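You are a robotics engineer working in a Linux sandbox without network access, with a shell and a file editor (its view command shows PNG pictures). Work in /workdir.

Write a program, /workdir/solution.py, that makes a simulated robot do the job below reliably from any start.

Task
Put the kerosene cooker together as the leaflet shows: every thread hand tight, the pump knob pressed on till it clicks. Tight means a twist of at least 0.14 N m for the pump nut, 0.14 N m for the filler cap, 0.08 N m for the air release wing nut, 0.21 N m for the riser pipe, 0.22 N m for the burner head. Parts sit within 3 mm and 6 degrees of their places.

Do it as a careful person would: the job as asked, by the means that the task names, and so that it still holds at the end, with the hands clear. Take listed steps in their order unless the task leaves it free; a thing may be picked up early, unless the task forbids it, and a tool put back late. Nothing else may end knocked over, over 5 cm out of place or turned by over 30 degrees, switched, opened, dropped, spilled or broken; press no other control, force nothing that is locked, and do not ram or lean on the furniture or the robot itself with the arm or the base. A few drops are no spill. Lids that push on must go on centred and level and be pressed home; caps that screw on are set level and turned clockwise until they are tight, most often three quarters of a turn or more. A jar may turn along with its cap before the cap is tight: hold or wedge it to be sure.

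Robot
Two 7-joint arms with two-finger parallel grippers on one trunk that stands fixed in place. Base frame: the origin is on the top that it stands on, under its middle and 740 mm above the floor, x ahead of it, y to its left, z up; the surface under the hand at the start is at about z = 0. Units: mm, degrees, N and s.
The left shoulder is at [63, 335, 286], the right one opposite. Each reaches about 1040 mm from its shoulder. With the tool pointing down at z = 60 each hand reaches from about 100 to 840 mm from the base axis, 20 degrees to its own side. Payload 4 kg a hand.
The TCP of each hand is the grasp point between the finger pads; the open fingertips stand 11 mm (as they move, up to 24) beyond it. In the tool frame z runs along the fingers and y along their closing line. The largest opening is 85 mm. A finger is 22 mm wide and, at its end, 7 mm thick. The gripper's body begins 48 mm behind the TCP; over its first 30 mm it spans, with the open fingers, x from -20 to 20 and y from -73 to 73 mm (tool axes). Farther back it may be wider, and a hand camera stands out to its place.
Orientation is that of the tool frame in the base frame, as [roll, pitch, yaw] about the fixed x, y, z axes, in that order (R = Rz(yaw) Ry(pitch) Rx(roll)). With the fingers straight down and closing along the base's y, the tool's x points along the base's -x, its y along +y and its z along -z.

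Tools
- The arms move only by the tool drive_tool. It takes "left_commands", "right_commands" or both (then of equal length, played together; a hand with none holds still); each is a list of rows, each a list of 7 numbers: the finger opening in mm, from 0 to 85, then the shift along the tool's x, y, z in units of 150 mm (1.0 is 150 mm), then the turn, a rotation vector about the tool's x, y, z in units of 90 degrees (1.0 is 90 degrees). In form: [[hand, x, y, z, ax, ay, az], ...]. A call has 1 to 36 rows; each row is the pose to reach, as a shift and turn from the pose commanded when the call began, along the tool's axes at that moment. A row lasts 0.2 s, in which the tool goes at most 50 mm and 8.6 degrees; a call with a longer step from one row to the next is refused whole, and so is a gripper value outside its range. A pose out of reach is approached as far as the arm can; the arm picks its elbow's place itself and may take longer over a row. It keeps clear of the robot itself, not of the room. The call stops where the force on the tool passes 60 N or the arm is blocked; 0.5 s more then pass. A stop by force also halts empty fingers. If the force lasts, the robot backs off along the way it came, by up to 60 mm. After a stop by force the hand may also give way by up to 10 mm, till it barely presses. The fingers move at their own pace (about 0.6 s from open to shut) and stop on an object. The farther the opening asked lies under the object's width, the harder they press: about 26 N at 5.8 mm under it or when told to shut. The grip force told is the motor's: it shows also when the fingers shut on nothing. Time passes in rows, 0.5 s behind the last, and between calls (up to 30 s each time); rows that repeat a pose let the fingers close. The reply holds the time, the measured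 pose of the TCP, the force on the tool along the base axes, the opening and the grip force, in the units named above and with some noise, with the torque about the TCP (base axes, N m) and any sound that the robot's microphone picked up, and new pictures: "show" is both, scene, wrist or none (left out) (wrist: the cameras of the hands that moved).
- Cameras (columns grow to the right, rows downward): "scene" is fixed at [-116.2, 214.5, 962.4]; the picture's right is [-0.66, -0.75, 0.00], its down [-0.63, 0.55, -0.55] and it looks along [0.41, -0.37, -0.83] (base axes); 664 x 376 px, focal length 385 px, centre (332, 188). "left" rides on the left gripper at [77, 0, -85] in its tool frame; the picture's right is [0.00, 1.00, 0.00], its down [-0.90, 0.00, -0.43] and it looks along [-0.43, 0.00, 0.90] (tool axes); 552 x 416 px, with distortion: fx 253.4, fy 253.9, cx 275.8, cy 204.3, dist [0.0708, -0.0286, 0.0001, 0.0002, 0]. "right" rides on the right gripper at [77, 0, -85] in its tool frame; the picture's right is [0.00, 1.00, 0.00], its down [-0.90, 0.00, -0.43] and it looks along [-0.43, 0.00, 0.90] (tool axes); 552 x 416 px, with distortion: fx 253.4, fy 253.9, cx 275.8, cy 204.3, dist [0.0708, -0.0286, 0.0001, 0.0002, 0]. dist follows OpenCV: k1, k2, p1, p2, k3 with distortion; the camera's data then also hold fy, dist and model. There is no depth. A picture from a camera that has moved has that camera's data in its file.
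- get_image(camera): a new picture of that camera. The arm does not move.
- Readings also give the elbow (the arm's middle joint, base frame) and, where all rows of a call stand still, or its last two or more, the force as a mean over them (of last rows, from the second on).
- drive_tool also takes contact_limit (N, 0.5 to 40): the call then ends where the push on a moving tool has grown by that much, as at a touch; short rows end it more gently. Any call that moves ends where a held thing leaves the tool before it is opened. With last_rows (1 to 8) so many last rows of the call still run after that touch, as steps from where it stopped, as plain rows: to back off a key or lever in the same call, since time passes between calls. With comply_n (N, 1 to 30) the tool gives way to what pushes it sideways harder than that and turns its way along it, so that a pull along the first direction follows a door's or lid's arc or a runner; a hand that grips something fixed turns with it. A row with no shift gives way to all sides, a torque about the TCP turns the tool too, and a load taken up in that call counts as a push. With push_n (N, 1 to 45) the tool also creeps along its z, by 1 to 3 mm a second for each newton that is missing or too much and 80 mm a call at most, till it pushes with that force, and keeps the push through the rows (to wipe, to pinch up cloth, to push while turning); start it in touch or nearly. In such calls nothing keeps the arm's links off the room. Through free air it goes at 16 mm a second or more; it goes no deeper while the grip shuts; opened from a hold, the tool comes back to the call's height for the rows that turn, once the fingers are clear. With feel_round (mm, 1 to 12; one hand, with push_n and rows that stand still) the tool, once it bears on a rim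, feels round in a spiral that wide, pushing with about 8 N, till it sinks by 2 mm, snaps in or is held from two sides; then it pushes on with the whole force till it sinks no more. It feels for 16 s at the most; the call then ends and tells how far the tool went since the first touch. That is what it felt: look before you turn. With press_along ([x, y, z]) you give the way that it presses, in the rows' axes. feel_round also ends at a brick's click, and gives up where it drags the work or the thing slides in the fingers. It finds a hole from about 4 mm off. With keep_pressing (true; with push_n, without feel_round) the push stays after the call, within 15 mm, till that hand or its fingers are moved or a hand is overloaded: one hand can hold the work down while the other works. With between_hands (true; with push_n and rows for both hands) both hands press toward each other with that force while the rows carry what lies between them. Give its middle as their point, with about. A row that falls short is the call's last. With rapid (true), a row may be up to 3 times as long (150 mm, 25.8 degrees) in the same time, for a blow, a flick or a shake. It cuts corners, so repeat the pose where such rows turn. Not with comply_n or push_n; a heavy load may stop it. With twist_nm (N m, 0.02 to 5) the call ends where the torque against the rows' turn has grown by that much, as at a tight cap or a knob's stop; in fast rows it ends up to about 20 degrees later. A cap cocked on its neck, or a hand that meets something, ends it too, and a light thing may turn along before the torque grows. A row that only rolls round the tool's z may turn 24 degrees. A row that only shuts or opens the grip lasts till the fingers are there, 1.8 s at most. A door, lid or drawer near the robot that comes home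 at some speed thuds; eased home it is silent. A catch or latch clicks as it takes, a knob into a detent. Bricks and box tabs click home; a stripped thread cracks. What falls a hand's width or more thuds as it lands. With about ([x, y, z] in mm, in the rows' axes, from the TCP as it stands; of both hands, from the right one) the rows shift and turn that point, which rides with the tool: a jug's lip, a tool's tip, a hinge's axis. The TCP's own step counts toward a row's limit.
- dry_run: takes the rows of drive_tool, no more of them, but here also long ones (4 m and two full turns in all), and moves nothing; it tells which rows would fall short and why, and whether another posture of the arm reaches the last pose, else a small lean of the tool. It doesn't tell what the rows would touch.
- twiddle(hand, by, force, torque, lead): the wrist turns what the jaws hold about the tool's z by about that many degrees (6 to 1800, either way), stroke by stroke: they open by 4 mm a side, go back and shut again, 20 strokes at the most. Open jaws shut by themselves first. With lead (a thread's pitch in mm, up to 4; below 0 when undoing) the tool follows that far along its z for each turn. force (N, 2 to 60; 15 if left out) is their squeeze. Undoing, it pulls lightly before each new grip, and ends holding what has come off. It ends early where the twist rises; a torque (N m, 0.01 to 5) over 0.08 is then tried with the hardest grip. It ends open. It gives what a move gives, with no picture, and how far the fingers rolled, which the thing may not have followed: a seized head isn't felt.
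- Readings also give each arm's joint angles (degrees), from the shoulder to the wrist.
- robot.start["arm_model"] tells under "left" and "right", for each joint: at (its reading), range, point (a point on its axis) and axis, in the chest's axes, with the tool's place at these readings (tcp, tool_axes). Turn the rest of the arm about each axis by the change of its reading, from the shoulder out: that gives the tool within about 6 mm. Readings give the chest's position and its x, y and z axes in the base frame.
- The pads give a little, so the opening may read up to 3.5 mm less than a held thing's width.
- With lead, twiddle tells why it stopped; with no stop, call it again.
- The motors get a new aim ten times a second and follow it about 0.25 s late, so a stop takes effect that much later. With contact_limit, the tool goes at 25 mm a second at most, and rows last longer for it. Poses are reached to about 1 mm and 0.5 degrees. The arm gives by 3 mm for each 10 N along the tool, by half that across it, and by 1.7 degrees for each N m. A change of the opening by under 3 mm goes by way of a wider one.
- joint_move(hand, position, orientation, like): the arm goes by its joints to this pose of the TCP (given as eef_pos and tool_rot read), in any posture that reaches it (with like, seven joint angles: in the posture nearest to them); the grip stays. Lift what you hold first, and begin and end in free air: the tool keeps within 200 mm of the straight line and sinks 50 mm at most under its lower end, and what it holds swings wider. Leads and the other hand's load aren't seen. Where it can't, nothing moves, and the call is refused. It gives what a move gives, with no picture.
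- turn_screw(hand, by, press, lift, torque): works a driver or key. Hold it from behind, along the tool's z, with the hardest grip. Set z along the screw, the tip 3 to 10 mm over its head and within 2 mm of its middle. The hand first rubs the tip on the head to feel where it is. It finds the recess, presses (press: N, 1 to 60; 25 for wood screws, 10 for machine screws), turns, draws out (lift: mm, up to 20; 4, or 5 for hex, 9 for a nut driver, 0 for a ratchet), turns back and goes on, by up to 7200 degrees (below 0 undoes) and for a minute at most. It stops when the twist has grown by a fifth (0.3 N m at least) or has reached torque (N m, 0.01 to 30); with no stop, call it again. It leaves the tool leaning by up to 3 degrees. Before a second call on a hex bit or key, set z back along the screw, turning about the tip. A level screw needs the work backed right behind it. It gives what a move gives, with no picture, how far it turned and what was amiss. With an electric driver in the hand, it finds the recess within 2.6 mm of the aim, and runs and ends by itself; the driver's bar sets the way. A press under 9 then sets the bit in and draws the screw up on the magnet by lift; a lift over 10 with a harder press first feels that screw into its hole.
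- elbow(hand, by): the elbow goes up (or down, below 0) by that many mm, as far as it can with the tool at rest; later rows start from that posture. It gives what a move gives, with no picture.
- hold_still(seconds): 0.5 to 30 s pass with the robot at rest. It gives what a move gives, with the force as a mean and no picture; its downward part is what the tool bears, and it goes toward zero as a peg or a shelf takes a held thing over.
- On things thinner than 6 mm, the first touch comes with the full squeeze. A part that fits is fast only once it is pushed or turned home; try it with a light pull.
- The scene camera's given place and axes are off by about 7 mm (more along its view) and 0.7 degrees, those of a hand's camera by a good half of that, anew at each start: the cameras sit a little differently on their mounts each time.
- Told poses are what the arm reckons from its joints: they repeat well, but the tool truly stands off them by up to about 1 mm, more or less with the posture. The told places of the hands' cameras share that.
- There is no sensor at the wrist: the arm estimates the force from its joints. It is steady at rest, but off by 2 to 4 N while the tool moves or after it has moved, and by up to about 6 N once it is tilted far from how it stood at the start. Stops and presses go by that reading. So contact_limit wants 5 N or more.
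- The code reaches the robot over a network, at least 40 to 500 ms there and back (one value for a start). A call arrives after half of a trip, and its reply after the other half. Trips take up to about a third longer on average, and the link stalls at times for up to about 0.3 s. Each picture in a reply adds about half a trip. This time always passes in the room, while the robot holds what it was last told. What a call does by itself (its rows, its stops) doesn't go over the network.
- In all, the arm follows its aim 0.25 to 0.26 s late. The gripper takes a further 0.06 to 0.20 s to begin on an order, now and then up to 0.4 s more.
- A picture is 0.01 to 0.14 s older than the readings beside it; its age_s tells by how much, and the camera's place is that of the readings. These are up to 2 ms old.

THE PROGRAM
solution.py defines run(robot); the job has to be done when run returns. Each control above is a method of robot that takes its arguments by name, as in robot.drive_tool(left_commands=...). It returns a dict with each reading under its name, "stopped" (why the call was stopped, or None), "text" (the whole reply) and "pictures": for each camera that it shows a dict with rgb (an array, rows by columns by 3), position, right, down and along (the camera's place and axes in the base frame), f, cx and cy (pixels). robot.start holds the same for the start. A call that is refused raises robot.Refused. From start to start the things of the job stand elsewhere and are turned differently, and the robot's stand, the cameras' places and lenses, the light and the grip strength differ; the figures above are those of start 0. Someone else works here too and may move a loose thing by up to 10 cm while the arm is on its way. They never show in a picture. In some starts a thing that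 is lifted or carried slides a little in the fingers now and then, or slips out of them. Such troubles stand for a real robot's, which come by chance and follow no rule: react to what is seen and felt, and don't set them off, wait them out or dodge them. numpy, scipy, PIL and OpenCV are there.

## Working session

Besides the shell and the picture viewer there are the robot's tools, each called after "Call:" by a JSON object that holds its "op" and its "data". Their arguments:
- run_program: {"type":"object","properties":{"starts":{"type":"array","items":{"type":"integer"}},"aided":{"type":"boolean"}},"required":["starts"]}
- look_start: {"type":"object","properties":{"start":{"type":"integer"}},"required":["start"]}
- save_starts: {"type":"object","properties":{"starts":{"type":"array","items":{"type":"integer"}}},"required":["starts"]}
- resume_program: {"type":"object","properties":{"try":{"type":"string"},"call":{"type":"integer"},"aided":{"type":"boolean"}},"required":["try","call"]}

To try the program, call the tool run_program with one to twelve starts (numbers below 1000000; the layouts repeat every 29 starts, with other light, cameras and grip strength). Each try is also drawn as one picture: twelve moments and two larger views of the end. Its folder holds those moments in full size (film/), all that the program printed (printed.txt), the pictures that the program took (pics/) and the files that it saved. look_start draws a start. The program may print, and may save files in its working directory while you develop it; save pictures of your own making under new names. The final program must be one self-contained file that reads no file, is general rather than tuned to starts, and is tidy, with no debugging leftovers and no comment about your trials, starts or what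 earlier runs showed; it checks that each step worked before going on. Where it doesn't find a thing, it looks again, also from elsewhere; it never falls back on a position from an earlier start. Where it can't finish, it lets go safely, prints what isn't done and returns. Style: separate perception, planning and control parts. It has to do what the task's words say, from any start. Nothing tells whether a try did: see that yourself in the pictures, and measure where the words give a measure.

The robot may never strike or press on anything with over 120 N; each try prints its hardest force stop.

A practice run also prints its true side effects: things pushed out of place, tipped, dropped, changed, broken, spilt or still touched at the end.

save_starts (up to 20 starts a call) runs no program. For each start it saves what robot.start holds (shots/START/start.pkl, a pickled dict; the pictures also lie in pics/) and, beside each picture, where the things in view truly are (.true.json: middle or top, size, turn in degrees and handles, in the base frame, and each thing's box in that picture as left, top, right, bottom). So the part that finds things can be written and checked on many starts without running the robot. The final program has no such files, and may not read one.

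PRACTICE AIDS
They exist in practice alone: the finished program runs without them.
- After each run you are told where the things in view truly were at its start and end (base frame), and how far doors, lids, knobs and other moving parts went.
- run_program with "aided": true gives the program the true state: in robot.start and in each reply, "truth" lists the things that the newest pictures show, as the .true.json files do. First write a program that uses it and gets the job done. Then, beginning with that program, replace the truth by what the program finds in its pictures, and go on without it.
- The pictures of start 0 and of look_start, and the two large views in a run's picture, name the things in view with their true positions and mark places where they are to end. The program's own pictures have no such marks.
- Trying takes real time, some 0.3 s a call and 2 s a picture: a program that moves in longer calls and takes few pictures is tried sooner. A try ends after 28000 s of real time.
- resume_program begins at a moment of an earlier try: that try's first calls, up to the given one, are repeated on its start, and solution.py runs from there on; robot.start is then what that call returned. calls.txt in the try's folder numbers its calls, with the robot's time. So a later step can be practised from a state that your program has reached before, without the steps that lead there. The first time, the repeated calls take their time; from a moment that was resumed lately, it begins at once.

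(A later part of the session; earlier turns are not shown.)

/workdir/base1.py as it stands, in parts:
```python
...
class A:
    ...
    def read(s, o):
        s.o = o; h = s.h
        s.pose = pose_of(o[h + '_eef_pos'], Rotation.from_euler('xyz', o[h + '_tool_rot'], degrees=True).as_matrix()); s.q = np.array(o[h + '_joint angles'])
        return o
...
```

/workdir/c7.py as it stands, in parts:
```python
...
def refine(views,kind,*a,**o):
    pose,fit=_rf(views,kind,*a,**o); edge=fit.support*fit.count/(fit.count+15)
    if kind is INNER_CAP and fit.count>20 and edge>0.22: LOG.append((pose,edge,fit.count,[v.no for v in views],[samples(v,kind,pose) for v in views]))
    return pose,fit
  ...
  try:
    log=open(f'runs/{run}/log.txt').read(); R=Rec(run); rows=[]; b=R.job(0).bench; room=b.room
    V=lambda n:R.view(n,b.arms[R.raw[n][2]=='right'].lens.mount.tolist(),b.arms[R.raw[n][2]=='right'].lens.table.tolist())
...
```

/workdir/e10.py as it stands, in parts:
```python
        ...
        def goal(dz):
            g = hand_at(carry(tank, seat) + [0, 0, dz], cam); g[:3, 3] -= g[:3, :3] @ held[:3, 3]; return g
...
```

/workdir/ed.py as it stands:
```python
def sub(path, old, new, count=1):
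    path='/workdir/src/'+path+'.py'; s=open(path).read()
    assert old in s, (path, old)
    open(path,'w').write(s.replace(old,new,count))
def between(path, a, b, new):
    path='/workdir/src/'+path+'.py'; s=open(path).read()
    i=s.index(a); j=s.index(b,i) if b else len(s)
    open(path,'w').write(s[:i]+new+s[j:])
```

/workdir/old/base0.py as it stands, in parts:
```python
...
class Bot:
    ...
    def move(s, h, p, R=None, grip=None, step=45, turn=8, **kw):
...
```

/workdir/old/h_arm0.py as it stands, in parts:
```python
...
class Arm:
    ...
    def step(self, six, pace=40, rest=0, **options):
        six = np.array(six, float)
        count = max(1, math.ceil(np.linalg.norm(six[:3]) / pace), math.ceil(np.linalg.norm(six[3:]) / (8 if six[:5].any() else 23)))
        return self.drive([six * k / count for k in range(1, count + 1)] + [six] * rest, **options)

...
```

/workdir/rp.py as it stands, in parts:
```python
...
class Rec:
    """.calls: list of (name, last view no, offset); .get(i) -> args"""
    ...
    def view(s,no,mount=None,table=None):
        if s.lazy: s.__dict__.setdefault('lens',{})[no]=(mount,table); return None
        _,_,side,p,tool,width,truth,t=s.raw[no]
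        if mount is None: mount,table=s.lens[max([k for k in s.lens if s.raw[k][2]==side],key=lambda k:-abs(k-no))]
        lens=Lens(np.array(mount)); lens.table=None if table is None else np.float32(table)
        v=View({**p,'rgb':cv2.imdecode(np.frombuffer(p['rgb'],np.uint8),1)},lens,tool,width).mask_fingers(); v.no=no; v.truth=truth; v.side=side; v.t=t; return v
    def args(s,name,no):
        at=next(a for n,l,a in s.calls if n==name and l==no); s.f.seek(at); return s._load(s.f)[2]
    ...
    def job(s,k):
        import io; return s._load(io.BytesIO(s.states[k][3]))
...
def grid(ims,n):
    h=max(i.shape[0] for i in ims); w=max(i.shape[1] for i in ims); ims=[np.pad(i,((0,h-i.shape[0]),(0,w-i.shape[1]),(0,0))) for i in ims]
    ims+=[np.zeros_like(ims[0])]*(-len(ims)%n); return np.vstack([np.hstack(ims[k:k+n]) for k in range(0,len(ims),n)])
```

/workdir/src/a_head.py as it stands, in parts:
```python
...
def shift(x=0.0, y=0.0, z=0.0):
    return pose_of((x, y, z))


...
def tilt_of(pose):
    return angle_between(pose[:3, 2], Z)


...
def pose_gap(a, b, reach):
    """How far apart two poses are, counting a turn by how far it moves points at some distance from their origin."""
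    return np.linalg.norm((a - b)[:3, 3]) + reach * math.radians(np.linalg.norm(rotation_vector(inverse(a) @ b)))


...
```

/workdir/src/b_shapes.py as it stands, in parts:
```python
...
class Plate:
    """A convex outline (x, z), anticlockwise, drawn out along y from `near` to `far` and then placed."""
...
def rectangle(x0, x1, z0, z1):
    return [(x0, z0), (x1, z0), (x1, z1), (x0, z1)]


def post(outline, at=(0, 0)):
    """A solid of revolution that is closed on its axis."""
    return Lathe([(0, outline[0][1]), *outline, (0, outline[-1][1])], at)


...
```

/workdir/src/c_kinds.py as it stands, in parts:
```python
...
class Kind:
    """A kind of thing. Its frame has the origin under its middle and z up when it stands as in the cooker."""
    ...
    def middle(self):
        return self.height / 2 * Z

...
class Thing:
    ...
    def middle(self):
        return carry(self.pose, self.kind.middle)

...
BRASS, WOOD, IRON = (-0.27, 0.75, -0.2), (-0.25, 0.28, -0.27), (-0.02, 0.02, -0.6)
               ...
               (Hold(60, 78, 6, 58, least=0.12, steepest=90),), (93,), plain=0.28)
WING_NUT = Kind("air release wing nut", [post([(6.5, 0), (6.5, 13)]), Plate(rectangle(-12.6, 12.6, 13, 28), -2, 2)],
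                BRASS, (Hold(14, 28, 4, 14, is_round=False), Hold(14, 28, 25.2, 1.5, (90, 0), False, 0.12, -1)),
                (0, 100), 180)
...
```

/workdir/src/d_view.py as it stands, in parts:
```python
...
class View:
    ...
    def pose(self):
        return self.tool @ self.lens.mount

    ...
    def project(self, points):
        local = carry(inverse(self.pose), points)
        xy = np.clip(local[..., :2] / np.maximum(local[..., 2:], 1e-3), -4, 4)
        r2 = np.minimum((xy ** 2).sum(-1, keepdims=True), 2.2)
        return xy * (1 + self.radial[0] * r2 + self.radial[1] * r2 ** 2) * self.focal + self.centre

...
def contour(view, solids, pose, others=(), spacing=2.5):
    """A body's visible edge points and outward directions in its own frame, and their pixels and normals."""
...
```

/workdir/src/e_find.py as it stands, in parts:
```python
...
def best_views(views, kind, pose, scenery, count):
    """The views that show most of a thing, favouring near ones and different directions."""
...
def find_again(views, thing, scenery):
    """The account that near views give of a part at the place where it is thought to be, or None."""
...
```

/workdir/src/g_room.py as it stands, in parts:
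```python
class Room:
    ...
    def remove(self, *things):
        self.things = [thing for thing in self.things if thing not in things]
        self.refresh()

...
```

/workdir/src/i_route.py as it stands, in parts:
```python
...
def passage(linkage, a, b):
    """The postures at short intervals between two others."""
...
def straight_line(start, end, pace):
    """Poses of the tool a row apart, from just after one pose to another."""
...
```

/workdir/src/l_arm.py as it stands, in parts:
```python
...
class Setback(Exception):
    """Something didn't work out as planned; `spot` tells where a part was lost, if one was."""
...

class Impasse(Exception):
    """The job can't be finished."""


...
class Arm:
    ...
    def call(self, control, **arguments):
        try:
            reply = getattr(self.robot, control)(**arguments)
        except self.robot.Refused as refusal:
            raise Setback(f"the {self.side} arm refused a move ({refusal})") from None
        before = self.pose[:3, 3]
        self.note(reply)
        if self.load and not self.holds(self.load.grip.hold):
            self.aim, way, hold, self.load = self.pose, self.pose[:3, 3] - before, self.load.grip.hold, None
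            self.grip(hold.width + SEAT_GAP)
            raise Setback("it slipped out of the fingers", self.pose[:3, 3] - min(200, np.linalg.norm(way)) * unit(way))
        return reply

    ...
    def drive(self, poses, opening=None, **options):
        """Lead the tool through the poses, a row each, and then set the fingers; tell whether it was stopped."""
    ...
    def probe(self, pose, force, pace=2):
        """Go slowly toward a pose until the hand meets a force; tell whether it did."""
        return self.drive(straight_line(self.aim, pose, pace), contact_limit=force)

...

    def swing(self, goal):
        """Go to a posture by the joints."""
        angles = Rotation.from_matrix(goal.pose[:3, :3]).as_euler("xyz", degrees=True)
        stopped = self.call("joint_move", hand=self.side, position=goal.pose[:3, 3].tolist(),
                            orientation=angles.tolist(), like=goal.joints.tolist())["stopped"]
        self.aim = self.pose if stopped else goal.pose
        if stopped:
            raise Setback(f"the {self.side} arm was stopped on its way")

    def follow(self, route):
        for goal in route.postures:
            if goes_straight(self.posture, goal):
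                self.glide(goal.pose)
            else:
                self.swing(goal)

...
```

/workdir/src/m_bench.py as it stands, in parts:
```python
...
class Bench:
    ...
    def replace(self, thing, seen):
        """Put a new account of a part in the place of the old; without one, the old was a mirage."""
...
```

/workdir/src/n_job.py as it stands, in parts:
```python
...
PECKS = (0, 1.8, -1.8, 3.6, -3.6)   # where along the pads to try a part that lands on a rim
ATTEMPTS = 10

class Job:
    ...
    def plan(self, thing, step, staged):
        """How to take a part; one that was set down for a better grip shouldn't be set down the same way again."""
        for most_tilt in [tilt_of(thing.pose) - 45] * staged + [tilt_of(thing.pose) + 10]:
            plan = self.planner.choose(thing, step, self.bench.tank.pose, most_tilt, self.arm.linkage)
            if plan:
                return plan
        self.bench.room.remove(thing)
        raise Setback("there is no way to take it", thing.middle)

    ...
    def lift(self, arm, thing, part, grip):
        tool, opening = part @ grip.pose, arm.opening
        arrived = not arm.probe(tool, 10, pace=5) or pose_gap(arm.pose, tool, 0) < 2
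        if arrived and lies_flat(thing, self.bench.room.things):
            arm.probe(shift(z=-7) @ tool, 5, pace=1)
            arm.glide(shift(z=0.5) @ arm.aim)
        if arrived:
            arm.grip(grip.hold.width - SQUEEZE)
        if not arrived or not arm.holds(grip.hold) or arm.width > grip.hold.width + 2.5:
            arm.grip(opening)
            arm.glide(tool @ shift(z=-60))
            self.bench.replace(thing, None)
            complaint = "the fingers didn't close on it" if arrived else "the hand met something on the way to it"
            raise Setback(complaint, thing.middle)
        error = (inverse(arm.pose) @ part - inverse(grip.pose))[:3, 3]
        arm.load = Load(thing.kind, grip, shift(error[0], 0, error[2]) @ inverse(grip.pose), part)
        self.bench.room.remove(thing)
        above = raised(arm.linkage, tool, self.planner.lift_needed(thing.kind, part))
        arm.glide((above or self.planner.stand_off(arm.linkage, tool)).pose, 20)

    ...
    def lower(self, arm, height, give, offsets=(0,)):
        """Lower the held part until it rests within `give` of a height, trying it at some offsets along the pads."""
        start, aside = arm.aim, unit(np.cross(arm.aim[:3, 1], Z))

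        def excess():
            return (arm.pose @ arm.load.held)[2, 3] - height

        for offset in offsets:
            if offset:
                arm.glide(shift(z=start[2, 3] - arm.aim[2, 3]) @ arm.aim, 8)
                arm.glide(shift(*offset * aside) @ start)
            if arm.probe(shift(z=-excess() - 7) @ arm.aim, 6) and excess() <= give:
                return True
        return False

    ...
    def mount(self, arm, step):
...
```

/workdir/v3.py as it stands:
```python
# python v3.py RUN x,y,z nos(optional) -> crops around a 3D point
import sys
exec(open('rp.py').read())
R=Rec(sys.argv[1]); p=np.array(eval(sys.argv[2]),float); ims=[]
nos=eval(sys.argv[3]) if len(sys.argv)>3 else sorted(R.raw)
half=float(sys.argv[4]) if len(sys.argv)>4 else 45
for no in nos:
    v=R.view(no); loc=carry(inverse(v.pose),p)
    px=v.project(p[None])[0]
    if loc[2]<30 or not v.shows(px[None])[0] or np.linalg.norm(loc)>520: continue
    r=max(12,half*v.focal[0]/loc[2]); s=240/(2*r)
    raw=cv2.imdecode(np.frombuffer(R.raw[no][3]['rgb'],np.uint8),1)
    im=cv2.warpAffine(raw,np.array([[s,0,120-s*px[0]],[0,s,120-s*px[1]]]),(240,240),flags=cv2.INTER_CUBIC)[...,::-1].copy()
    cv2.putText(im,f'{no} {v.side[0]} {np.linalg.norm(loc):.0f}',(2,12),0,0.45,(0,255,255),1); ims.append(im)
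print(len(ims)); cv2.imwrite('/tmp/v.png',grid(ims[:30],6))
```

```bash
cd /workdir; cat > ed3.py <<'EOF'
from ed import *
sub('l_arm','''class Impasse(Exception):''','''class Refusal(Setback):
    """The robot won't make a move."""


class Impasse(Exception):''')
sub('l_arm','raise Setback(f"the {self.side} arm refused a move','raise Refusal(f"the {self.side} arm refused a move')
between('l_arm','    def swing(self, goal):','    def follow(','''    def swing(self, goal):
        """Go to a posture by the joints; where the robot finds no way itself, lead the tool along the planned one."""
        angles = Rotation.from_matrix(goal.pose[:3, :3]).as_euler("xyz", degrees=True)
        try:
            stopped = self.call("joint_move", hand=self.side, position=goal.pose[:3, 3].tolist(),
                                orientation=angles.tolist(), like=goal.joints.tolist())["stopped"]
            self.aim = self.pose if stopped else goal.pose
        except Refusal:
            way = [step.pose for step in (self.posture, *passage(self.linkage, self.posture, goal), goal)]
            stopped = self.drive([pose for a, b in itertools.pairwise(way) for pose in straight_line(a, b, 35)])
        if stopped:
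            raise Setback(f"the {self.side} arm was stopped on its way")

''')
sub('n_job','''            if arm.probe(shift(z=-excess() - 7) @ arm.aim, 6) and excess() <= give:
                return True
''','''            goal = shift(z=-excess() - 7) @ arm.aim
            rests = arm.probe(goal, 6) or pose_gap(arm.pose, goal, 0) > 3.5
            if excess() <= give:
                return rests
''')
sub('n_job','ATTEMPTS = 10','ATTEMPTS = 24           # how often a part may be picked up or looked for')
sub('n_job','''        self.bench.room.remove(thing)
        raise Setback("there is no way to take it"''','''        self.bench.replace(thing, None)
        raise Setback("there is no way to take it"''')
EOF
python ed3.py; grep -n "SEARCH\|scrutiny\|SETBACK\|small\|==" runs/025_start100/log.txt | grep -v "no free way" | cut -c1-190 | head -70
```

```text
32: 202.0 #56   small 61.1s 
47: 247.3 #60   scrutiny iser pipe q0.66 n386 [ 262.9 -611.8   12.5] t93.9 -> iser pipe q0.72 n344 [ 262.4 -612.    11.5] t94.8 2 
54: 276.6 #66   scrutiny urner cap q0.52 n141 [ 535.1 -587.2   10.5] t0.0 -> urner cap q0.55 n208 [ 535.  -587.1   10.6] t0.0 3 
57: 282.7 #68   scrutiny pump knob q0.51 n213 [ 304.2 -337.2   20.6] t0.0 -> pump knob q0.69 n87 [ 304.  -336.6   20.6] t0.0 1 
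64: 305.4 #74   scrutiny  wing nut q0.32 n128 [ 196.6 -545.9   14.2] t100.8 -> None None 
65: 305.4 #74   small 12.2s 
73: 340.9 #80   scrutiny  wing nut q0.32 n101 [ 310.3 -332.3   14.2] t102.2 -> None None 
74: 340.9 #80   small 11.7s 
76: 340.9 #80   scrutiny  wing nut q0.28 n163 [  12.2 -252.6   14. ] t0.0 -> None None 
77: 340.9 #80   small 11.4s 
79: 340.9 #80 == fibre washer cpu 127 mem 359 02:19:00
97: 410.8 #99 == pump plunger cpu 130 mem 359 02:19:57
114: 444.7 #116 == air release wing nut cpu 132 mem 359 02:20:35
116: 444.7 #116 SETBACK there is no way to take it [ 467.5 -304.1   12.2] plan<take
117: 444.7 #116 SEARCH air release wing nut [ 467.5 -304.1   12.2]
121: 461.0 #121   small 1.0s
128: 515.2 #132   small 6.7s 
136: 544.2 #138   scrutiny  wing nut q0.36 n144 [ 229.7 -335.6   22. ] t0.0 -> None None 
137: 544.2 #138   small 6.8s 
145: 572.1 #144   scrutiny  wing nut q0.26 n159 [ 211.2 -299.3   14.3] t100.7 -> None None 
146: 572.1 #144   small 6.4s 
154: 600.0 #150   scrutiny  wing nut q0.25 n144 [ 229.7 -335.6   22. ] t0.0 -> None None 
155: 600.0 #150   small 6.7s
171: 732.8 #186   small 13.3s
221: 835.4 #206   small 13.5s
223: 835.4 #206 SETBACK there is no way to take it [ 221.8 -329.1   13.6] plan<take
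224: 835.4 #206 SEARCH air release wing nut [ 221.8 -329.1   13.6]
227: 864.7 #210   small 2.1s
235: 940.2 #222   small 8.9s 
241: 962.3 #226   scrutiny  wing nut q0.26 n151 [ 195.5 -472.4   14.2] t98.6 -> None None 
242: 962.3 #226   small 9.1s 
248: 983.8 #230   scrutiny  wing nut q0.26 n143 [ 360.7 -546.6   13.7] t101.3 -> None None 
249: 983.8 #230   small 8.7s
265:1133.0 #264   small 12.5s 
273:1171.7 #271   scrutiny  wing nut q0.26 n159 [ 461.9 -423.2   22. ] t0.0 -> None None 
274:1171.7 #271   small 12.4s
285:1257.6 #292   small 14.6s
287:1257.6 #292 SETBACK there is no way to take it [ 221.6 -329.1   13.7] plan<take
288:1257.6 #292 SEARCH air release wing nut [ 221.6 -329.1   13.7]
291:1288.8 #298   small 1.9s
299:1365.0 #310   small 9.4s
315:1533.9 #344   small 13.5s
370:1636.2 #365   small 15.2s
412:1864.0 #438 == filler cap cpu 392 mem 442 02:48:51
435:1973.9 #474 == pump nut cpu 395 mem 442 02:51:28
462:2120.6 #519 == pump knob cpu 399 mem 442 02:55:01
482:2168.1 #542 == riser pipe cpu 402 mem 442 02:56:05
504:2252.6 #571 SETBACK the left arm refused a move (it found no way there; nothing moved) None call<swing<follow<travel<approach<set_down
517:2297.9 #587 SETBACK the right arm refused a move (it found no way there; nothing moved) None call<swing<follow<travel<approach<set_down
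567:2528.7 #678 == priming dish cpu 451 mem 442 03:05:30
586:2573.1 #700 == burner head cpu 454 mem 442 03:06:38
619:2704.5 #755 == inner burner cap cpu 460 mem 442 03:10:30
636:2748.9 #775 == outer burner cap cpu 467 mem 442 03:11:27
653:2784.5 #793 == cooker leg cpu 471 mem 442 03:12:19
672:2826.0 #811 == cooker leg cpu 476 mem 442 03:13:21
690:2866.8 #830 == cooker leg cpu 480 mem 442 03:14:08
```

```bash
cd /workdir; sed -n '32,46p;300,411p' runs/025_start100/log.txt | grep -v "no free way" | cut -c1-170; python v3.py 025_start100 13,-252,14 "range(0,24)"
```

```text
 202.0 #56   small 61.1s 
      urner cap q0.67 n248 [ 456.7 -109.7   14.6] t0.0 
      ming dish q0.64 n500 [ 432.  -427.1   14.3] t0.0 
      iller cap q0.62 n277 [ 450.3 -224.2    8.5] t0.0 
      rner head q0.59 n523 [ 518.5 -302.8   26.3] t0.0 
      re washer q0.58 n177 [ 219.2 -336.8   17.6] t0.0 
      iser pipe q0.66 n386 [ 262.9 -611.8   12.5] t93.9 
      pump nut q0.59 n223 [ 305.8 -624.9    7.5] t0.0 
      urner cap q0.52 n141 [ 535.1 -587.2   10.5] t0.0 
      pump knob q0.51 n213 [ 304.2 -337.2   20.6] t0.0 
       wing nut q0.32 n128 [ 196.6 -545.9   14.2] t100.8
 237.5 #57   went right [ 262.9 -611.8  130. ] 1 tres 0.0 [-55.  20.  -1. 120.   0.  40. 120.]
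 238.5 #58   find_again v22 iser pipe q0.71 n172 [ 262.4 -612.2   11.4] t94.2 moved [-0.5 -0.4 -1. ]  0.5s
 246.3 #59   went right [ 262.9 -611.8  130. ] 1 tres 0.0 [-53.  20.   2. 120.  -1.  40.   1.]
 247.3 #60   find_again v23 iser pipe q0.72 n344 [ 262.4 -612.    11.5] t94.8 moved [-0.5 -0.2 -1. ]  0.8s
1382.8 #312   went left [ 60.1 750.1 335. ] 2 tres 0.0 [-91.  15.  -1.  83.   0.  82.   0.]
1390.4 #314   went right [251.6 196.3 315. ] 2 tres 0.0 [  70.   36.   -1.   55.    1.   90. -150.]
1407.8 #316   went right [ 603.5 -194.4  315. ] 1 tres 0.0 [ 14.  36.  -1.  55.   0.  89. 150.]
1425.2 #318   went right [373.2 134.4 315. ] 1 tres 0.0 [  57.   36.    2.   55.   -2.   89. -149.]
1442.7 #320   went right [ 516.1 -443.6  315. ] 1 tres 0.0 [-15.  22.  -2.  77.   0.  81. 150.]
1461.3 #323   went right [109.2 137.5 315. ] 2 tres 0.0 [  85.   22.    2.   77.   -0.   81. -149.]
1479.8 #326   went right [ 159.3 -602.4  315. ] 2 tres 0.0 [-67.  -2.   4. 107.  -0.  75. 150.]
1487.8 #329   went right [554.6 -67.  315. ] 2 tres 0.0 [ 27.  36.  -2.  55.   1.  90. 149.]
1491.3 #331   went right [ 620.1 -329.9  315. ] 1 tres 0.0 [ -0.  36.   0.  55.   0.  90. 150.]
1496.8 #333   went right [251.6 196.3 315. ] 1 tres 0.0 [ 68.  36.  -4.  55.   2.  89. 149.]
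1509.3 #336   went right [  90.4 -618.3  315. ] 2 tres 0.0 [-68.  -2.  16. 108.   0.  75. 150.]
1520.0 #339   went right [ -5.3 135.5 315. ] 2 tres 0.0 [96. 22. -4. 77.  2. 81. 79.]
1532.9 #343   went right [  19.7 -617.1  315. ] 3 tres 0.0 [-91.  -2.   8. 107.   0.  75. -80.]
1533.9 #344   small 13.5s
1557.3 #346   went left [620.1 330.1 315. ] 2 tres 0.0 [ -1.  36.  -2.  55.   2.  89. 149.]
1560.7 #348   went left [516.1 443.8 315. ] 1 tres 0.0 [-14.  22.   0.  77.  -0.  80. 150.]
1565.0 #350   went left [222.3 570.5 315. ] 1 tres 0.0 [-52.  -2.   4. 107.   0.  75. 150.]
1567.7 #352   went left [275.6 524.1 315. ] 1 tres 0.0 [-44.  -2.  -2. 107.   0.  75. 150.]
1574.6 #354   went left [603.5 194.6 315. ] 1 tres 0.0 [ 14.  36.  -1.  55.   0.  90. 150.]
1589.7 #357   went left [ 19.7 617.3 315. ] 2 tres 0.0 [-81.  -2.  16. 107.   1.  75.  -0.]
1613.3 #361   went left [  -5.3 -135.3  315. ] 3 tres 0.0 [ 97.  22.  -1.  77.   1.  81. -80.]
1619.8 #363   went left [357.1  33.1 335. ] 1 tres 0.0 [45. 15.  1. 84. -0. 82.  1.]
1635.1 #364   went left [603.5 194.6 315. ] 1 tres 0.0 [14. 36.  1. 55. -1. 90. 80.]
1636.2 #365   small 15.2s
1636.2 #365   plan ('L', np.float64(8.2), 'lean 35', (array([570., 280.,   0.]), 0)) 1.5s
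1660.3 #367   went left [  22.6 -176.9  130.5] 2 tres 0.0 [ 92.  26.  -0. 126.  21.  -8. -16.]
1662.8 #369   find_again v141  wing nut q0.40 n66 [  12.4 -251.6   14. ] t0.0 moved [ 0.3  1.  -0. ]  0.3s
1662.8 #369   followed  wing nut q0.40 n66 [  12.4 -251.6   14. ] t0.0 1
1665.9 #371   find_again v142  wing nut q0.40 n157 [  12.4 -251.9   14. ] t0.0 moved [-0.  -0.3 -0. ]  0.5s
1665.9 #371   find_again v142  wing nut q0.34 n92 [  12.4 -252.1   14. ] t0.0 moved [-0.  -0.5 -0. ]  0.3s
1665.9 #371   followed  wing nut q0.40 n157 [  12.4 -251.9   14. ] t0.0 2
1669.8 #372   probe 10 False left 0.4 part  [2.0, 0.9, 1.5]
1673.6 #374   lifted 26.0 25.7 [-11.9  -0.   30.1]
1689.5 #378   went left [562.5 280.   76.5] 4 tres 0.0 [ 24.  36.  20. 129.  17. -19. -28.]
1690.6 #379   find_in_hand v143 q0.75 n77 d[-0.2 -0.2 -0.1] r[ 0. -0.  0.] at [569.8 280.4  59. ]  0.2s
1694.2 #381   probe 6 True left 11.3 part [569.7 280.1   4.1] [2.5, 0.9, 1.3]
1696.9 #383   plan ('L', np.float64(7.8), 'lean 0', None) 2.1s
1708.5 #385   went left [570.  280.  158.1] 2 tres 0.0 [ 4. 36. -2. 85.  2. 59. 83.]
1710.8 #387   find_again v144  wing nut q0.55 n68 [569.6 280.1  14. ] t0.0 moved [-0.4  0.1 -0. ]  0.2s
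1710.8 #387   followed  wing nut q1.00 n68 [569.6 280.1  14. ] t0.0 1
1713.7 #389   find_again v145  wing nut q0.58 n154 [569.7 280.6  14. ] t0.0 moved [ 0.1  0.4 -0. ]  0.4s
1713.7 #389   followed  wing nut q1.00 n154 [569.7 280.6  14. ] t0.0 2
1717.2 #390   probe 10 False left 0.6 part  [0.9, 1.3, 2.5]
1720.1 #392   lifted 4.0 22.4 [-0.6 -0.  37.7]
1731.8 #393   went left [ 285.3 -191.1  155.7] 1 tres 0.0 [  67.   42.    1.   73.   -0.   65. -114.]
1732.8 #394   find_in_hand v146 q0.54 n12 d[ 0.1 -0.   0.1] r[0. 0. 0.] at [ 285.4 -191.3  132. ]  0.0s
1732.8 #394   find_cooker v146 q0.57 n650 d[-0.1  0.2 -0.1] at [ 243.3 -153.7   -0.1] 47.7  0.1s
1735.5 #396   find_in_hand v147 q0.49 n12 d[-0. -0. -0.] r[ 0. -0.  0.] at [ 283.7 -191.5  114.1]  0.0s
1735.5 #396   find_cooker v147 q0.55 n641 d[-0.1 -0.1  0.1] at [ 243.2 -153.8    0. ] 47.7  0.1s
1738.8 #398   probe 6 True left 7.1 part [ 285.6 -191.7   92. ] [2.5, 0.8, 1.2]
1746.3 #400   stroke 180/2160  twist 0.09 [ 284.8 -192.   128.2] [-42.2  42.3]
1756.0 #403   stroke 360/2160  twist -0.05 [ 286.7 -191.   129.1] [-75.1  27.7]
1766.1 #406   stroke 540/2160  twist 0.05 [ 287.  -190.9  128.9] [-75.   27.7]
1775.9 #409   stroke 720/2160  twist 0.01 [ 286.7 -190.7  128.1] [-74.9  27.7]
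1784.9 #412   stroke 900/2160  twist -0.06 [ 285.2 -191.6  127.5] [-75.   27.4]
1794.1 #415   stroke 1080/2160  twist 0.04 [ 285.2 -191.2  126.4] [-74.8  27.1]
1803.6 #418   stroke 1260/2160  twist -0.05 [ 284.9 -191.   126.1] [-74.4  26.8]
1812.7 #421   stroke 1440/2160  twist 0.06 [ 284.7 -191.3  126.2] [-74.7  27.1]
1821.8 #424   stroke 1620/2160  twist 0.02 [ 285.4 -191.   125.7] [-74.3  27.1]
1831.7 #427   stroke 1800/2160  twist -0.05 [ 286.8 -190.9  125.4] [-74.1  27.9]
1841.2 #430   stroke 1980/2160  twist 0.05 [ 287.1 -190.9  124.8] [-74.1  27.8]
1854.1 #433   stroke 2160/2160  twist 0.17 [ 286.8 -191.   123.8] [14.8 74. ]
1861.5 #436   stroke 2160/2160 RESISTED twist 0.19 [ 285.3 -192.   124.4] [ 79.9 -73.4]
1864.0 #438   find_cooker v148 q0.57 n679 d[ 1.4 -0.1 -0.1] at [ 244.7 -153.9   -0.1] 48.1  0.1s
1864.0 #438   find_on_cooker v148  wing nut q0.42 n88 [ 286.5 -191.2   99.9] t0.2 d[ 0.1  0.1 -0.1]  0.2s
4
```

View /tmp/v.png

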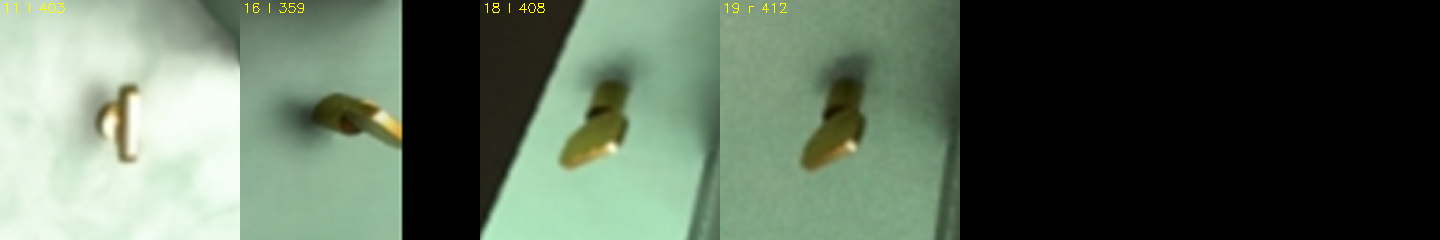

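```bash
cd /workdir; cat > w1.py <<'EOF'
exec(open('rp.py').read())
import re,sys
ims=[]
for run in sys.argv[1:]:
    R=Rec(run); log=open(f'runs/{run}/log.txt').read()
    nos=[int(n) for n in re.findall(r'find_again v(\d+)  wing nut q0\.[4-9]',log)]
    for no in sorted(set(nos))[-3:]:
        views,thing,sc=R.args('find_again',no); t=find_again(views,thing,sc); v=views[-1]
        c=v.project(t.middle[None])[0]; k=8; h=34
        M=np.float32([[k,0,-(c[0]-h)*k],[0,k,-(c[1]-h)*k]])
        raw=cv2.imdecode(np.frombuffer(R.raw[v.no][3]['rgb'],np.uint8),1)
        im=cv2.warpAffine(raw,M,(2*h*k,2*h*k),flags=cv2.INTER_CUBIC)[...,::-1].copy()
        for p in contour(v,t.kind.solids,t.pose,spacing=1.5)[2]: cv2.circle(im,tuple(int(x) for x in (p-c+h)*k),1,(0,0,255),-1)
        cv2.putText(im,f'{run} {no} q{t.quality:.2f}',(4,14),0,0.5,(255,0,0),1); ims.append(cv2.resize(im,(400,400),interpolation=cv2.INTER_AREA))
cv2.imwrite('/tmp/v.png',grid(ims,4))
EOF
python w1.py 025_start100 025_start101 025_start102 025_start106 025_start107
```

```text
(no output)
```

View /tmp/v.png

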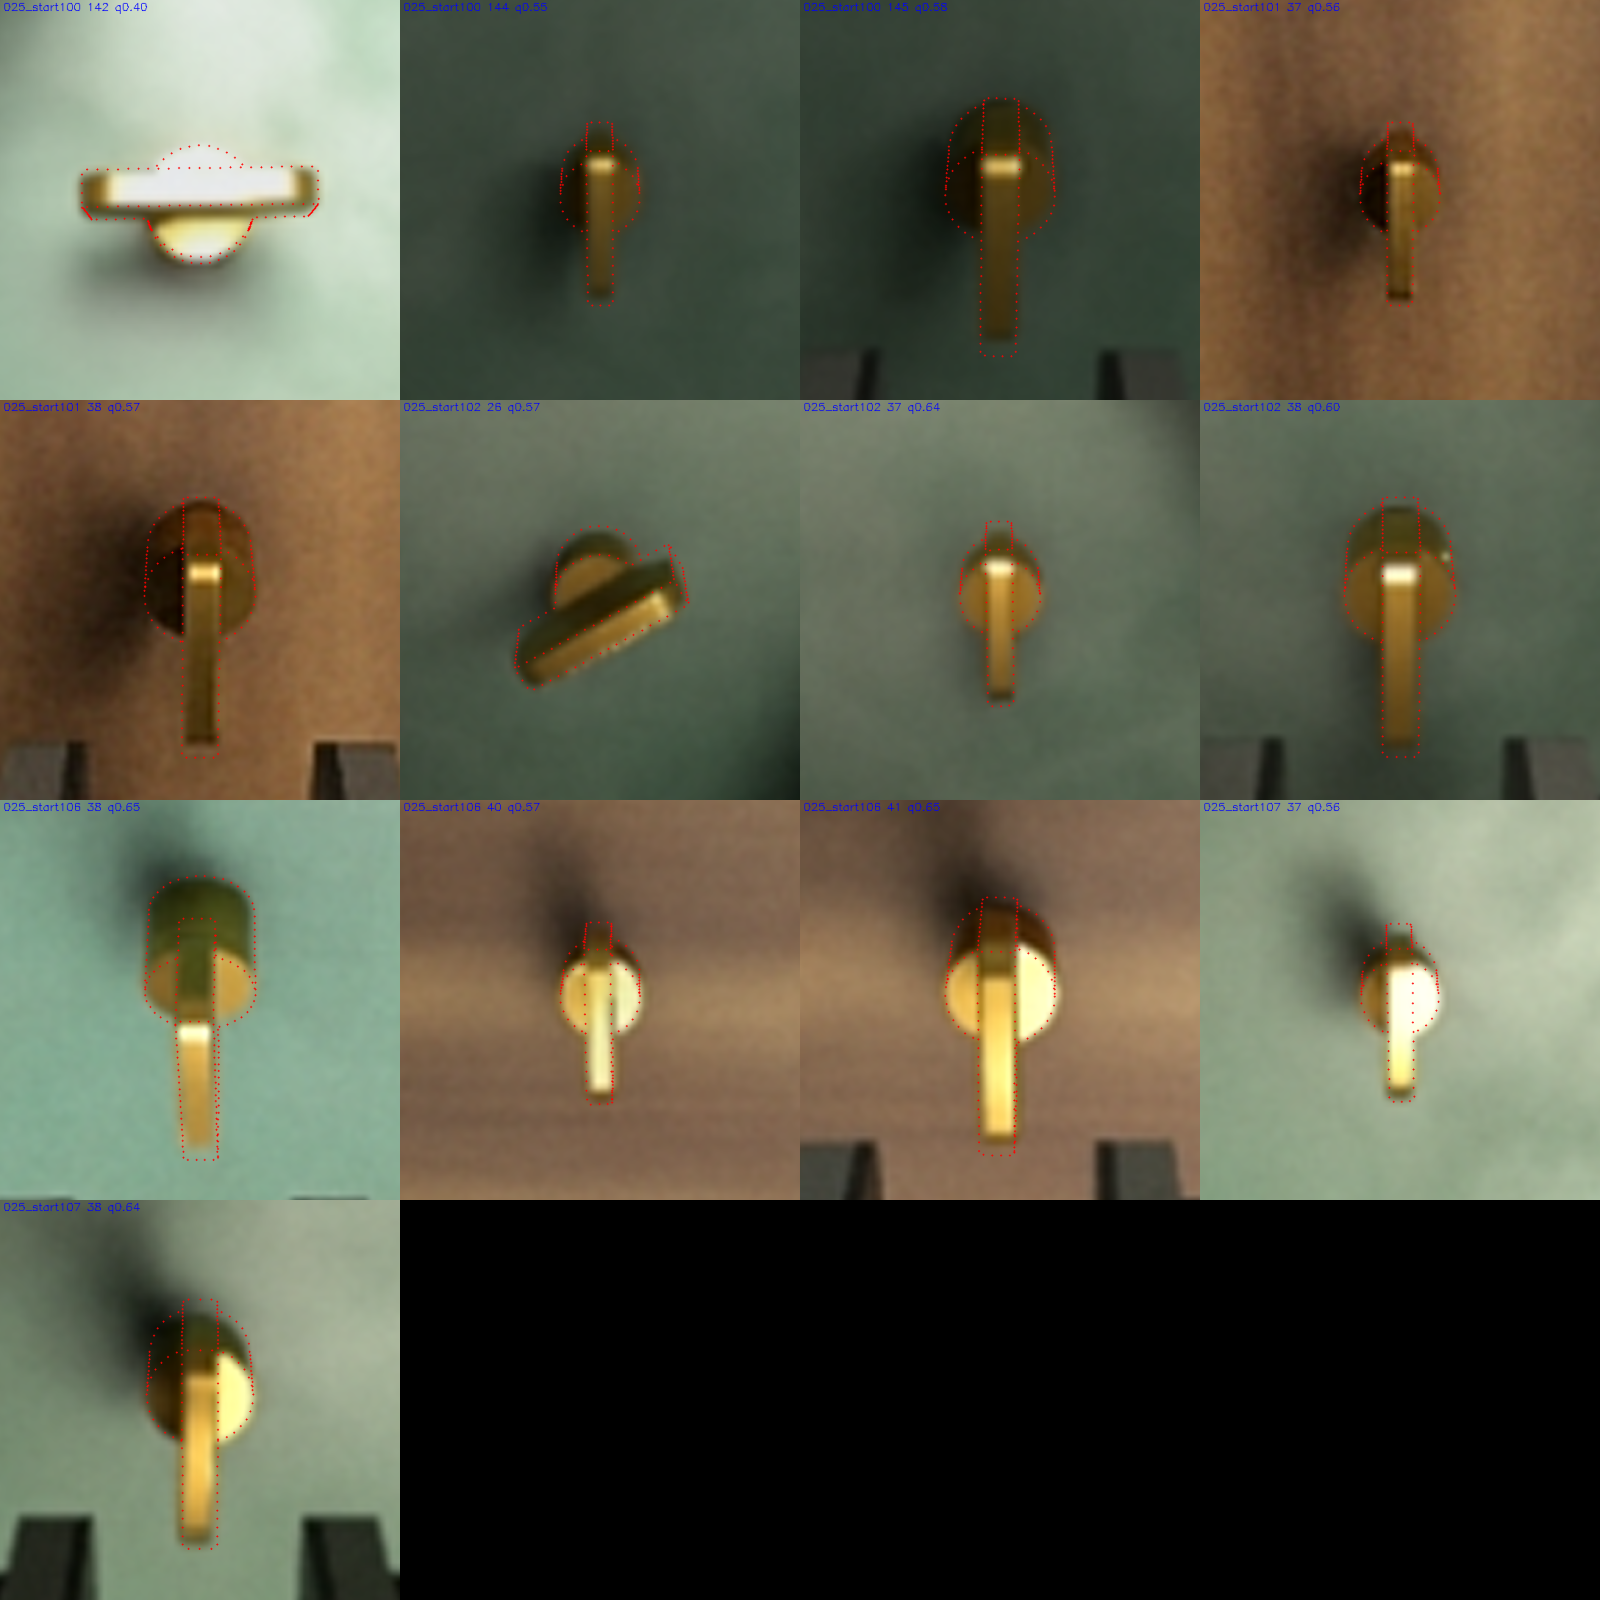

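```bash
cd /workdir; sed -n '1,153p' src/b_shapes.py | grep -n "class Plate" -A45; cat > w2.py <<'EOF'
exec(open('rp.py').read())
import re,sys
S=[]
for run in sys.argv[1:]:
    R=Rec(run); log=open(f'runs/{run}/log.txt').read()
    nos=[int(n) for n in re.findall(r'find_again v(\d+)  wing nut q0\.[4-9]',log)]
    if not nos: continue
    no=sorted(set(nos))[1 if len(set(nos))>1 else 0]; views,thing,sc=R.args('find_again',no); t=find_again(views,thing,sc)
    b=R.job(0).bench
    V=lambda n:R.view(n,b.arms[R.raw[n][2]=='right'].lens.mount.tolist(),b.arms[R.raw[n][2]=='right'].lens.table.tolist())
    allv=[V(n) for n in range(min(R.nos('find_again'))+6)]
    far=best_views(allv,WING_NUT,t.pose,b.room.things,4)
    S.append((run,list(views),far,t.pose))
    print(run,t.middle,round(tilt_of(t.pose)),flush=True)
def kind_of(p):
    w,bx,bz,tx,tz,r=p
    return Kind('w',[post([(r,0),(r,13)]),Plate([(-bx,13),(bx,13),(w,bz),(w,tz),(tx,28),(-tx,28),(-w,tz),(-w,bz)],-2,2)],BRASS,period=180)
def score(k):
    out=[]
    for run,near,far,pose in S:
        for vs in [[v] for v in far]+[near]:
            p,f=refine(vs,k,pose,[],[2,2,0.3,0.01,0.01,5]); out.append(f.support)
    return np.mean(out)
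print('old',score(WING_NUT))
p=np.array([12.6,8,18,9,24,6.5]); best=score(kind_of(p)); print(p,best)
for step in (1.5,0.7):
  for it in range(2):
    for i in range(6):
        for s in (1,-1):
            q=p.copy(); q[i]+=s*step*(0.3 if i in (0,5) else 1)
            if q[2]>=q[4] or q[1]>=q[0] or q[3]>=q[0] or q[2]<=13 or q[4]>=28: continue
            v=score(kind_of(q))
            if v>best: p,best=q,v; print(p,round(best,4),flush=True); break
EOF
timeout 550 python w2.py 025_start100 025_start101 025_start102 025_start106 025_start107 025_start109 025_start110
```

```text
82:class Plate:
83-    """A convex outline (x, z), anticlockwise, drawn out along y from `near` to `far` and then placed."""
84-
85-    def __init__(self, outline, near, far, place=np.eye(4)):
86-        outline = np.array(outline, float)
87-        n = len(outline)
88-        self.corners = carry(place, [(x, y, z) for y in (near, far) for x, z in outline])
89-        side = unit((np.roll(outline, -1, axis=0) - outline)[:, ::-1] * [1, -1])
90-        self.normals = np.array([(x, 0, z) for x, z in side] + [-Y, Y]) @ place[:3, :3].T
91-        self.offsets = (self.normals @ self.corners.T).max(1)
92-        self.lines = [line for k in range(n) for line in (
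93-            (k, (k + 1) % n, k, n), (n + k, n + (k + 1) % n, k, n + 1), (k, n + k, k, (k - 1) % n))]
94-
95-    def edges(self, eye, spacing):
96-        front = self.normals @ eye > self.offsets
97-        found = []
98-        for i, j, f, g in self.lines:
99-            if front[f] != front[g] or front[f] and self.normals[f] @ self.normals[g] < 0.6:
100-                run = self.corners[j] - self.corners[i]
101-                count = max(1, round(np.linalg.norm(run) / spacing))
102-                found.append((self.corners[i] + np.outer((np.arange(count) + 0.5) / count, run),
103-                              np.tile(unit(run), (count, 1)),
104-                              np.tile(unit(self.normals[f] + self.normals[g]), (count, 1))))
105-        return tuple(map(np.concatenate, zip(*found))) if found else (np.zeros((0, 3)),) * 3
106-
107-    def skin(self, spacing):
108-        found = []
109-        for normal, offset in zip(self.normals, self.offsets):
110-            corners = self.corners[self.corners @ normal > offset - 1e-6]
111-            u = unit(corners[1] - corners[0])
112-            basis = np.array([u, np.cross(normal, u)])
113-            low, high = (corners @ basis.T).min(0), (corners @ basis.T).max(0)
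114-            counts = np.maximum(1, np.round((high - low) / spacing)).astype(int)
115-            cells = (np.array(list(np.ndindex(*counts))) + 0.5) / counts
116-            points = (low + cells * (high - low)) @ basis + offset * normal
117-            points = points[(points @ self.normals.T < self.offsets + 1e-6).all(1)]
118-            found.append((points, np.tile(normal, (len(points), 1))))
119-        return tuple(map(np.concatenate, zip(*found)))
120-
121-    def distance(self, points):
122-        """How far outside the plate each point lies at the least; below zero inside."""
123-        return (points @ self.normals.T - self.offsets).max(1)
124-
125-    def hides(self, points, eye):
126-        rate = (eye - points) @ self.normals.T
127-        t = (self.offsets - points @ self.normals.T) / np.where(np.abs(rate) < 1e-9, 1e-9, rate)
025_start100 [  12.4  -251.95   13.96] 0
025_start101 [ 325.3  -422.03   21.93] 0
025_start102 [233.67 -51.44  13.95] 0
025_start106 [ 143.19 -499.28   13.95] 0
025_start107 [221.7  -19.14  13.93] 0
025_start109 [  87.77 -561.26   13.99] 0
025_start110 [ 183.27 -302.12   22.  ] 0
old 0.6630519770487702
[12.6  8.  18.   9.  24.   6.5] 0.713428909798579
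[12.6   8.   18.    9.   24.    6.05] 0.7184
[12.6   6.5  18.    9.   24.    6.05] 0.7197
[12.6   6.5  18.   10.5  24.    6.05] 0.7224
[12.6   6.5  18.   10.5  25.5   6.05] 0.7279
[12.39  6.5  18.   10.5  25.5   6.05] 0.7285
[12.39  7.2  18.   10.5  25.5   6.05] 0.7289
[12.39  7.2  18.    9.8  25.5   6.05] 0.7312
```

```bash
cd /workdir; python - <<'EOF'
s=open('w2.py').read()
s=s.replace("w,bx,bz,tx,tz,r=p","w,bx,bz,tx,tz,r,r1,h=p").replace("post([(r,0),(r,13)])","post([(r,0),(r1,h)])").replace("(-bx,13),(bx,13)","(-bx,h),(bx,h)")
s=s.replace("p=np.array([12.6,8,18,9,24,6.5])","p=np.array([12.4,7.2,18,9.8,25.5,6.1,6.1,13])").replace("for step in (1.5,0.7)","for step in (1.0,0.6)").replace("range(6):\n        for s","(5,6,7,1,2):\n        for s").replace("i in (0,5)","i in (0,5,6)")
open('w2.py','w').write(s)
EOF
timeout 550 python w2.py 025_start100 025_start101 025_start102 025_start106 025_start107 025_start109 025_start110 025_start105 025_start111 | tail -n 12; grep -h "wing nut q0.[4-9].* t\(9\|10\)[0-9]\." runs/02*/log.txt | cut -c1-150 | head; ls tmp/c7_* | wc -l
```

```text
025_start107 [221.7  -19.14  13.93] 0
025_start109 [  87.77 -561.26   13.99] 0
025_start110 [ 183.27 -302.12   22.  ] 0
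025_start105 [ 464.57 -536.86   13.89] 0
025_start111 [ 452.24 -227.58   22.04] 0
old 0.6743952685839449
[12.4  7.2 18.   9.8 25.5  6.1  6.1 13. ] 0.7409000859611328
[12.4  7.2 18.   9.8 25.5  5.8  6.1 13. ] 0.7473
[12.4  7.2 18.   9.8 25.5  5.8  6.4 13. ] 0.7605
[12.4  7.2 18.   9.8 25.5  5.8  6.4 12. ] 0.762
[12.4  6.2 18.   9.8 25.5  5.8  6.4 12. ] 0.763
[12.4   6.2  18.    9.8  25.5   5.62  6.4  12.  ] 0.7632
       wing nut q0.43 n168 [ 276.9 -589.9    6.3] t98.0
 306.4 #74   scrutiny  wing nut q0.43 n168 [ 276.9 -589.9    6.3] t98.0 ->  wing nut q0.45 n135 [ 260.6 -613.5   13.9] t0.0 3 
       wing nut q0.56 n122 [ 537.1 -527.3    6.1] t100.2
 307.1 #105   find_again v36  wing nut q0.52 n90 [ 537.  -526.1    5.9] t101.9 moved [-0.1  1.2 -0.3]  0.3s
 315.2 #107   find_again v37  wing nut q0.55 n169 [ 536.8 -526.6    6.5] t99.0 moved [-0.3  0.7  0.4]  0.6s
 315.2 #107   scrutiny  wing nut q0.56 n122 [ 537.1 -527.3    6.1] t100.2 ->  wing nut q0.55 n169 [ 536.8 -526.6    6.5] t99.0 2 
 331.7 #111   find_again v38  wing nut q0.58 n242 [ 536.9 -526.6    5.8] t100.5 moved [ 0.1  0.1 -0.7]  0.7s
 331.7 #111   followed  wing nut q0.58 n242 [ 536.9 -526.6    5.8] t100.5 3
 334.6 #113   find_again v39  wing nut q0.60 n329 [ 536.9 -526.4    5.7] t103.0 moved [-0.   0.1 -0. ]  1.0s
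 334.6 #113   followed  wing nut q0.60 n329 [ 536.9 -526.4    5.7] t103.0 4
19
```

```bash
cd /workdir; python - <<'EOF'
from ed import *
sub('c_kinds','''WING_NUT = Kind("air release wing nut", [post([(6.5, 0), (6.5, 13)]), Plate(rectangle(-12.6, 12.6, 13, 28), -2, 2)],
''','''WING = [(6.4, 12.5), (12.6, 18), (12.6, 25.4), (9.8, 28)]
WING_NUT = Kind("air release wing nut",
                [post([(5.7, 0), (6.4, 12.5)]), Plate([*WING, *((-x, z) for x, z in reversed(WING))], -2, 2)],
''')
EOF
cat build.sh pre.py; sed -n 1,60p src/b_shapes.py; cat c7a.log c7b.log | grep -v "^ " | grep -v "^$" | tail -n 30
```

```text
#!/bin/bash
# usage: build.sh [extra files]
cd /workdir
cat src/a_head.py src/b_shapes.py src/c_hand.py src/c_kinds.py src/d_view.py src/e_calib.py src/e_find.py src/f_kin.py src/g_room.py src/i_route.py src/j_survey.py src/k_grasp.py src/l_arm.py src/m_bench.py src/n_job.py "$@" > solution.py
python -c "import ast;ast.parse(open('solution.py').read())" && wc -l solution.py
for _f in ['a_head','b_shapes','c_hand','c_kinds','d_view','e_calib','e_find','f_kin','g_room','i_route','j_survey','k_grasp','l_arm','m_bench','n_job']: exec(open(f'src/{_f}.py').read())
exec(open('dev.py').read())
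np.set_printoptions(precision=2,suppress=True,linewidth=170)
def load(run):
    S=pickle.load(open(f'runs/{run}/shots.pkl','rb')); lenses={}; out=[]
    for s in S:
        p=dict(s['picture'])
        if p['rgb'].ndim<3: p['rgb']=cv2.imdecode(p['rgb'],1)
        lens=lenses.setdefault(s['side'],Lens(s['mount']))
        v=View(p,lens,s['tool'],s['width']).mask_fingers(); v.tag=s['tag']; v.side=s['side']; v.truth=s['truth']; out.append(v)
    for h,l in lenses.items(): l.learn_table([v for v in out if v.side==h and v.tag=='first'] or [v for v in out if v.side==h])
    return out
def show_map(a,shape=Room.SHAPE,top=320):
    im=cv2.applyColorMap(np.clip(a.reshape(shape)/top*255,0,255).astype(np.uint8),cv2.COLORMAP_TURBO)
    return cv2.resize(im[::-1,::-1],None,fx=2,fy=2,interpolation=cv2.INTER_NEAREST)

KINDS={k.name:k for k in globals().copy().values() if isinstance(k,Kind)}; KINDS['cooker tank']=TANK
def truths(vs):
    T={}
    for v in vs:
        for t in v.truth or []:
            if t['name'] in KINDS: T[(t['name'],tuple(t['centre']))]=t
    return list(T.values())
def verdict(th,T):
    if th is None: return 'NONE'
    c=[t for t in T if KINDS[t['name']] is th.kind]
    if not c: return f'{th.kind.name[:9]} q{th.quality:.2f} ?'
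    t=min(c,key=lambda t:flat_distance(t['centre'],th.middle)); d=np.linalg.norm(th.middle-t['centre']); dt=tilt_of(th.pose)-t['tilt']
    dy=wrapped(heading(th.pose[:3,0])-t['yaw']+(90 if th.kind is BOARD else 0),th.kind.period) if th.kind.period else 0
    return f"{th.kind.name[-9:]} q{th.quality:.2f} d{d:.0f}"+(f' TILT{tilt_of(th.pose):.0f}/{t["tilt"]}' if t['tilt'] or abs(dt)>3 else '')+(f' yaw{dy:.0f}' if abs(dy)>1.5 else '')
def load_cal(r):
    al=load(r); sc,m=pickle.load(open(f'runs/{r}/large.pkl','rb'))
    for v in al: v.lens.mount=m[v.side]
    return al,[Thing(KINDS[n],p) for n,p in sc]


# =============================================================================
# Models: solids
# =============================================================================

class Lathe:
    """A solid of revolution about an upright axis; its outline (radius, height) runs anticlockwise."""

    def __init__(self, outline, at=(0, 0)):
        self.at = np.array([*at, 0.0])
        self.a = np.array(outline, float)
        self.b = np.roll(self.a, -1, axis=0)
        self.normal = unit((self.b - self.a)[:, ::-1] * [1, -1])
        self.faces = np.flatnonzero(self.a[:, 0] + self.b[:, 0] > 0)

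    def _points(self, radius, angle, height):
        return np.stack(np.broadcast_arrays(radius * np.cos(angle), radius * np.sin(angle), height), -1)

    def edges(self, eye, spacing):
        """Points, tangents and outward directions of the creases and outlines that may show from the eye."""
        eye = eye - self.at
        away, facing = max(math.hypot(eye[0], eye[1]), 1e-6), math.atan2(eye[1], eye[0])
        found = []
        for k in self.faces:
            (r, z), n, before = self.a[k], self.normal[k], self.normal[k - 1]
            if r > 0:
                count = max(8, int(2 * math.pi * r / spacing))
                angle = np.arange(count) * 2 * math.pi / count
                sight = np.c_[away * np.cos(angle - facing) - r, np.full(count, eye[2] - z)]
                front, front_before = sight @ n > 0, sight @ before > 0
                angle = angle[front | front_before if n @ before < 0.87 else front != front_before]
                out = unit(n + before)
                found.append((self._points(r, angle, z), self._points(1, angle + math.pi / 2, 0),
                              self._points(out[0], angle, out[1])))
            if n[0] > 0.05:
                cosine = (n[0] * r - n[1] * (eye[2] - z)) / (n[0] * away)
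                if abs(cosine) < 1:
                    run = self.b[k] - self.a[k]
                    count = max(1, round(math.hypot(*run) / spacing))
                    along = np.tile(self.a[k] + np.outer((np.arange(count) + 0.5) / count, run), (2, 1))
                    angle = facing + np.repeat([-1, 1], count) * math.acos(cosine)
                    found.append((self._points(along[:, 0], angle, along[:, 1]),
                                  self._points(run[0], angle, run[1]), self._points(n[0], angle, n[1])))
        points, tangents, outward = map(np.concatenate, zip(*found))
        return points + self.at, unit(tangents), outward

    def skin(self, spacing):
        """Points spread evenly over the surface, with their normals."""
        found = []
        for k in self.faces:
            run = self.b[k] - self.a[k]
            rings = max(1, round(math.hypot(*run) / spacing))
            for r, z in self.a[k] + np.outer((np.arange(rings) + 0.5) / rings, run):
                count = max(3, int(2 * math.pi * r / spacing))
                angle = np.arange(count) * 2 * math.pi / count
                found.append((self._points(r, angle, z), self._points(self.normal[k, 0], angle, self.normal[k, 1])))
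        points, normals = map(np.concatenate, zip(*found))
        return points + self.at, normals

025_start103 67 3 [ 159.03 -292.67   15.9 ] 27 
025_start104 122 17 [ 197.26 -153.72   13.81] 95 
022_start32 ERR Traceback (most recent call last):
ValueError: substring not found
022_start36 97 6 [ 105.44 -575.22   13.07] 87 
022_start56 ERR Traceback (most recent call last):
IndexError: list index out of range
024_start56 102 11 [ 477.16 -529.66   13.87] 91 
023_start65 ERR Traceback (most recent call last):
KeyError: 0
020_start16 92 5 [ 159.49 -292.84   15.75] 27 
020_start17 131 12 [ 194.91 -152.67   13.32] 90 
020_start7 259 7 [ 104.99 -575.08   13.42] 85 
019_start3 104 9 [ 277.62 -582.5    14.34] 89 
019_start7 176 5 [ 105.43 -575.27   13.6 ] 90 
025_start105 68 2 [ 430.01 -705.63   18.47] 0 
025_start106 87 4 [ 547.78 -222.69   10.6 ] 0 
025_start107 77 2 [ 82.22 -74.76  10.47] 0 
025_start108 85 5 [277.44 214.39  10.66] 0 
025_start109 97 7 [ 200.43 -647.63   18.49] 0 
025_start110 84 3 [ 435.47 -230.55   18.58] 0 
025_start111 102 9 [508.06  48.02  10.56] 0 
024_start63 137 9 [ 508.22 -638.19   10.51] 0 
024_start64 96 5 [ 517.96 -222.58   10.55] 0 
024_start68 101 16 [  88.13 -577.21   10.7 ] 0 
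```

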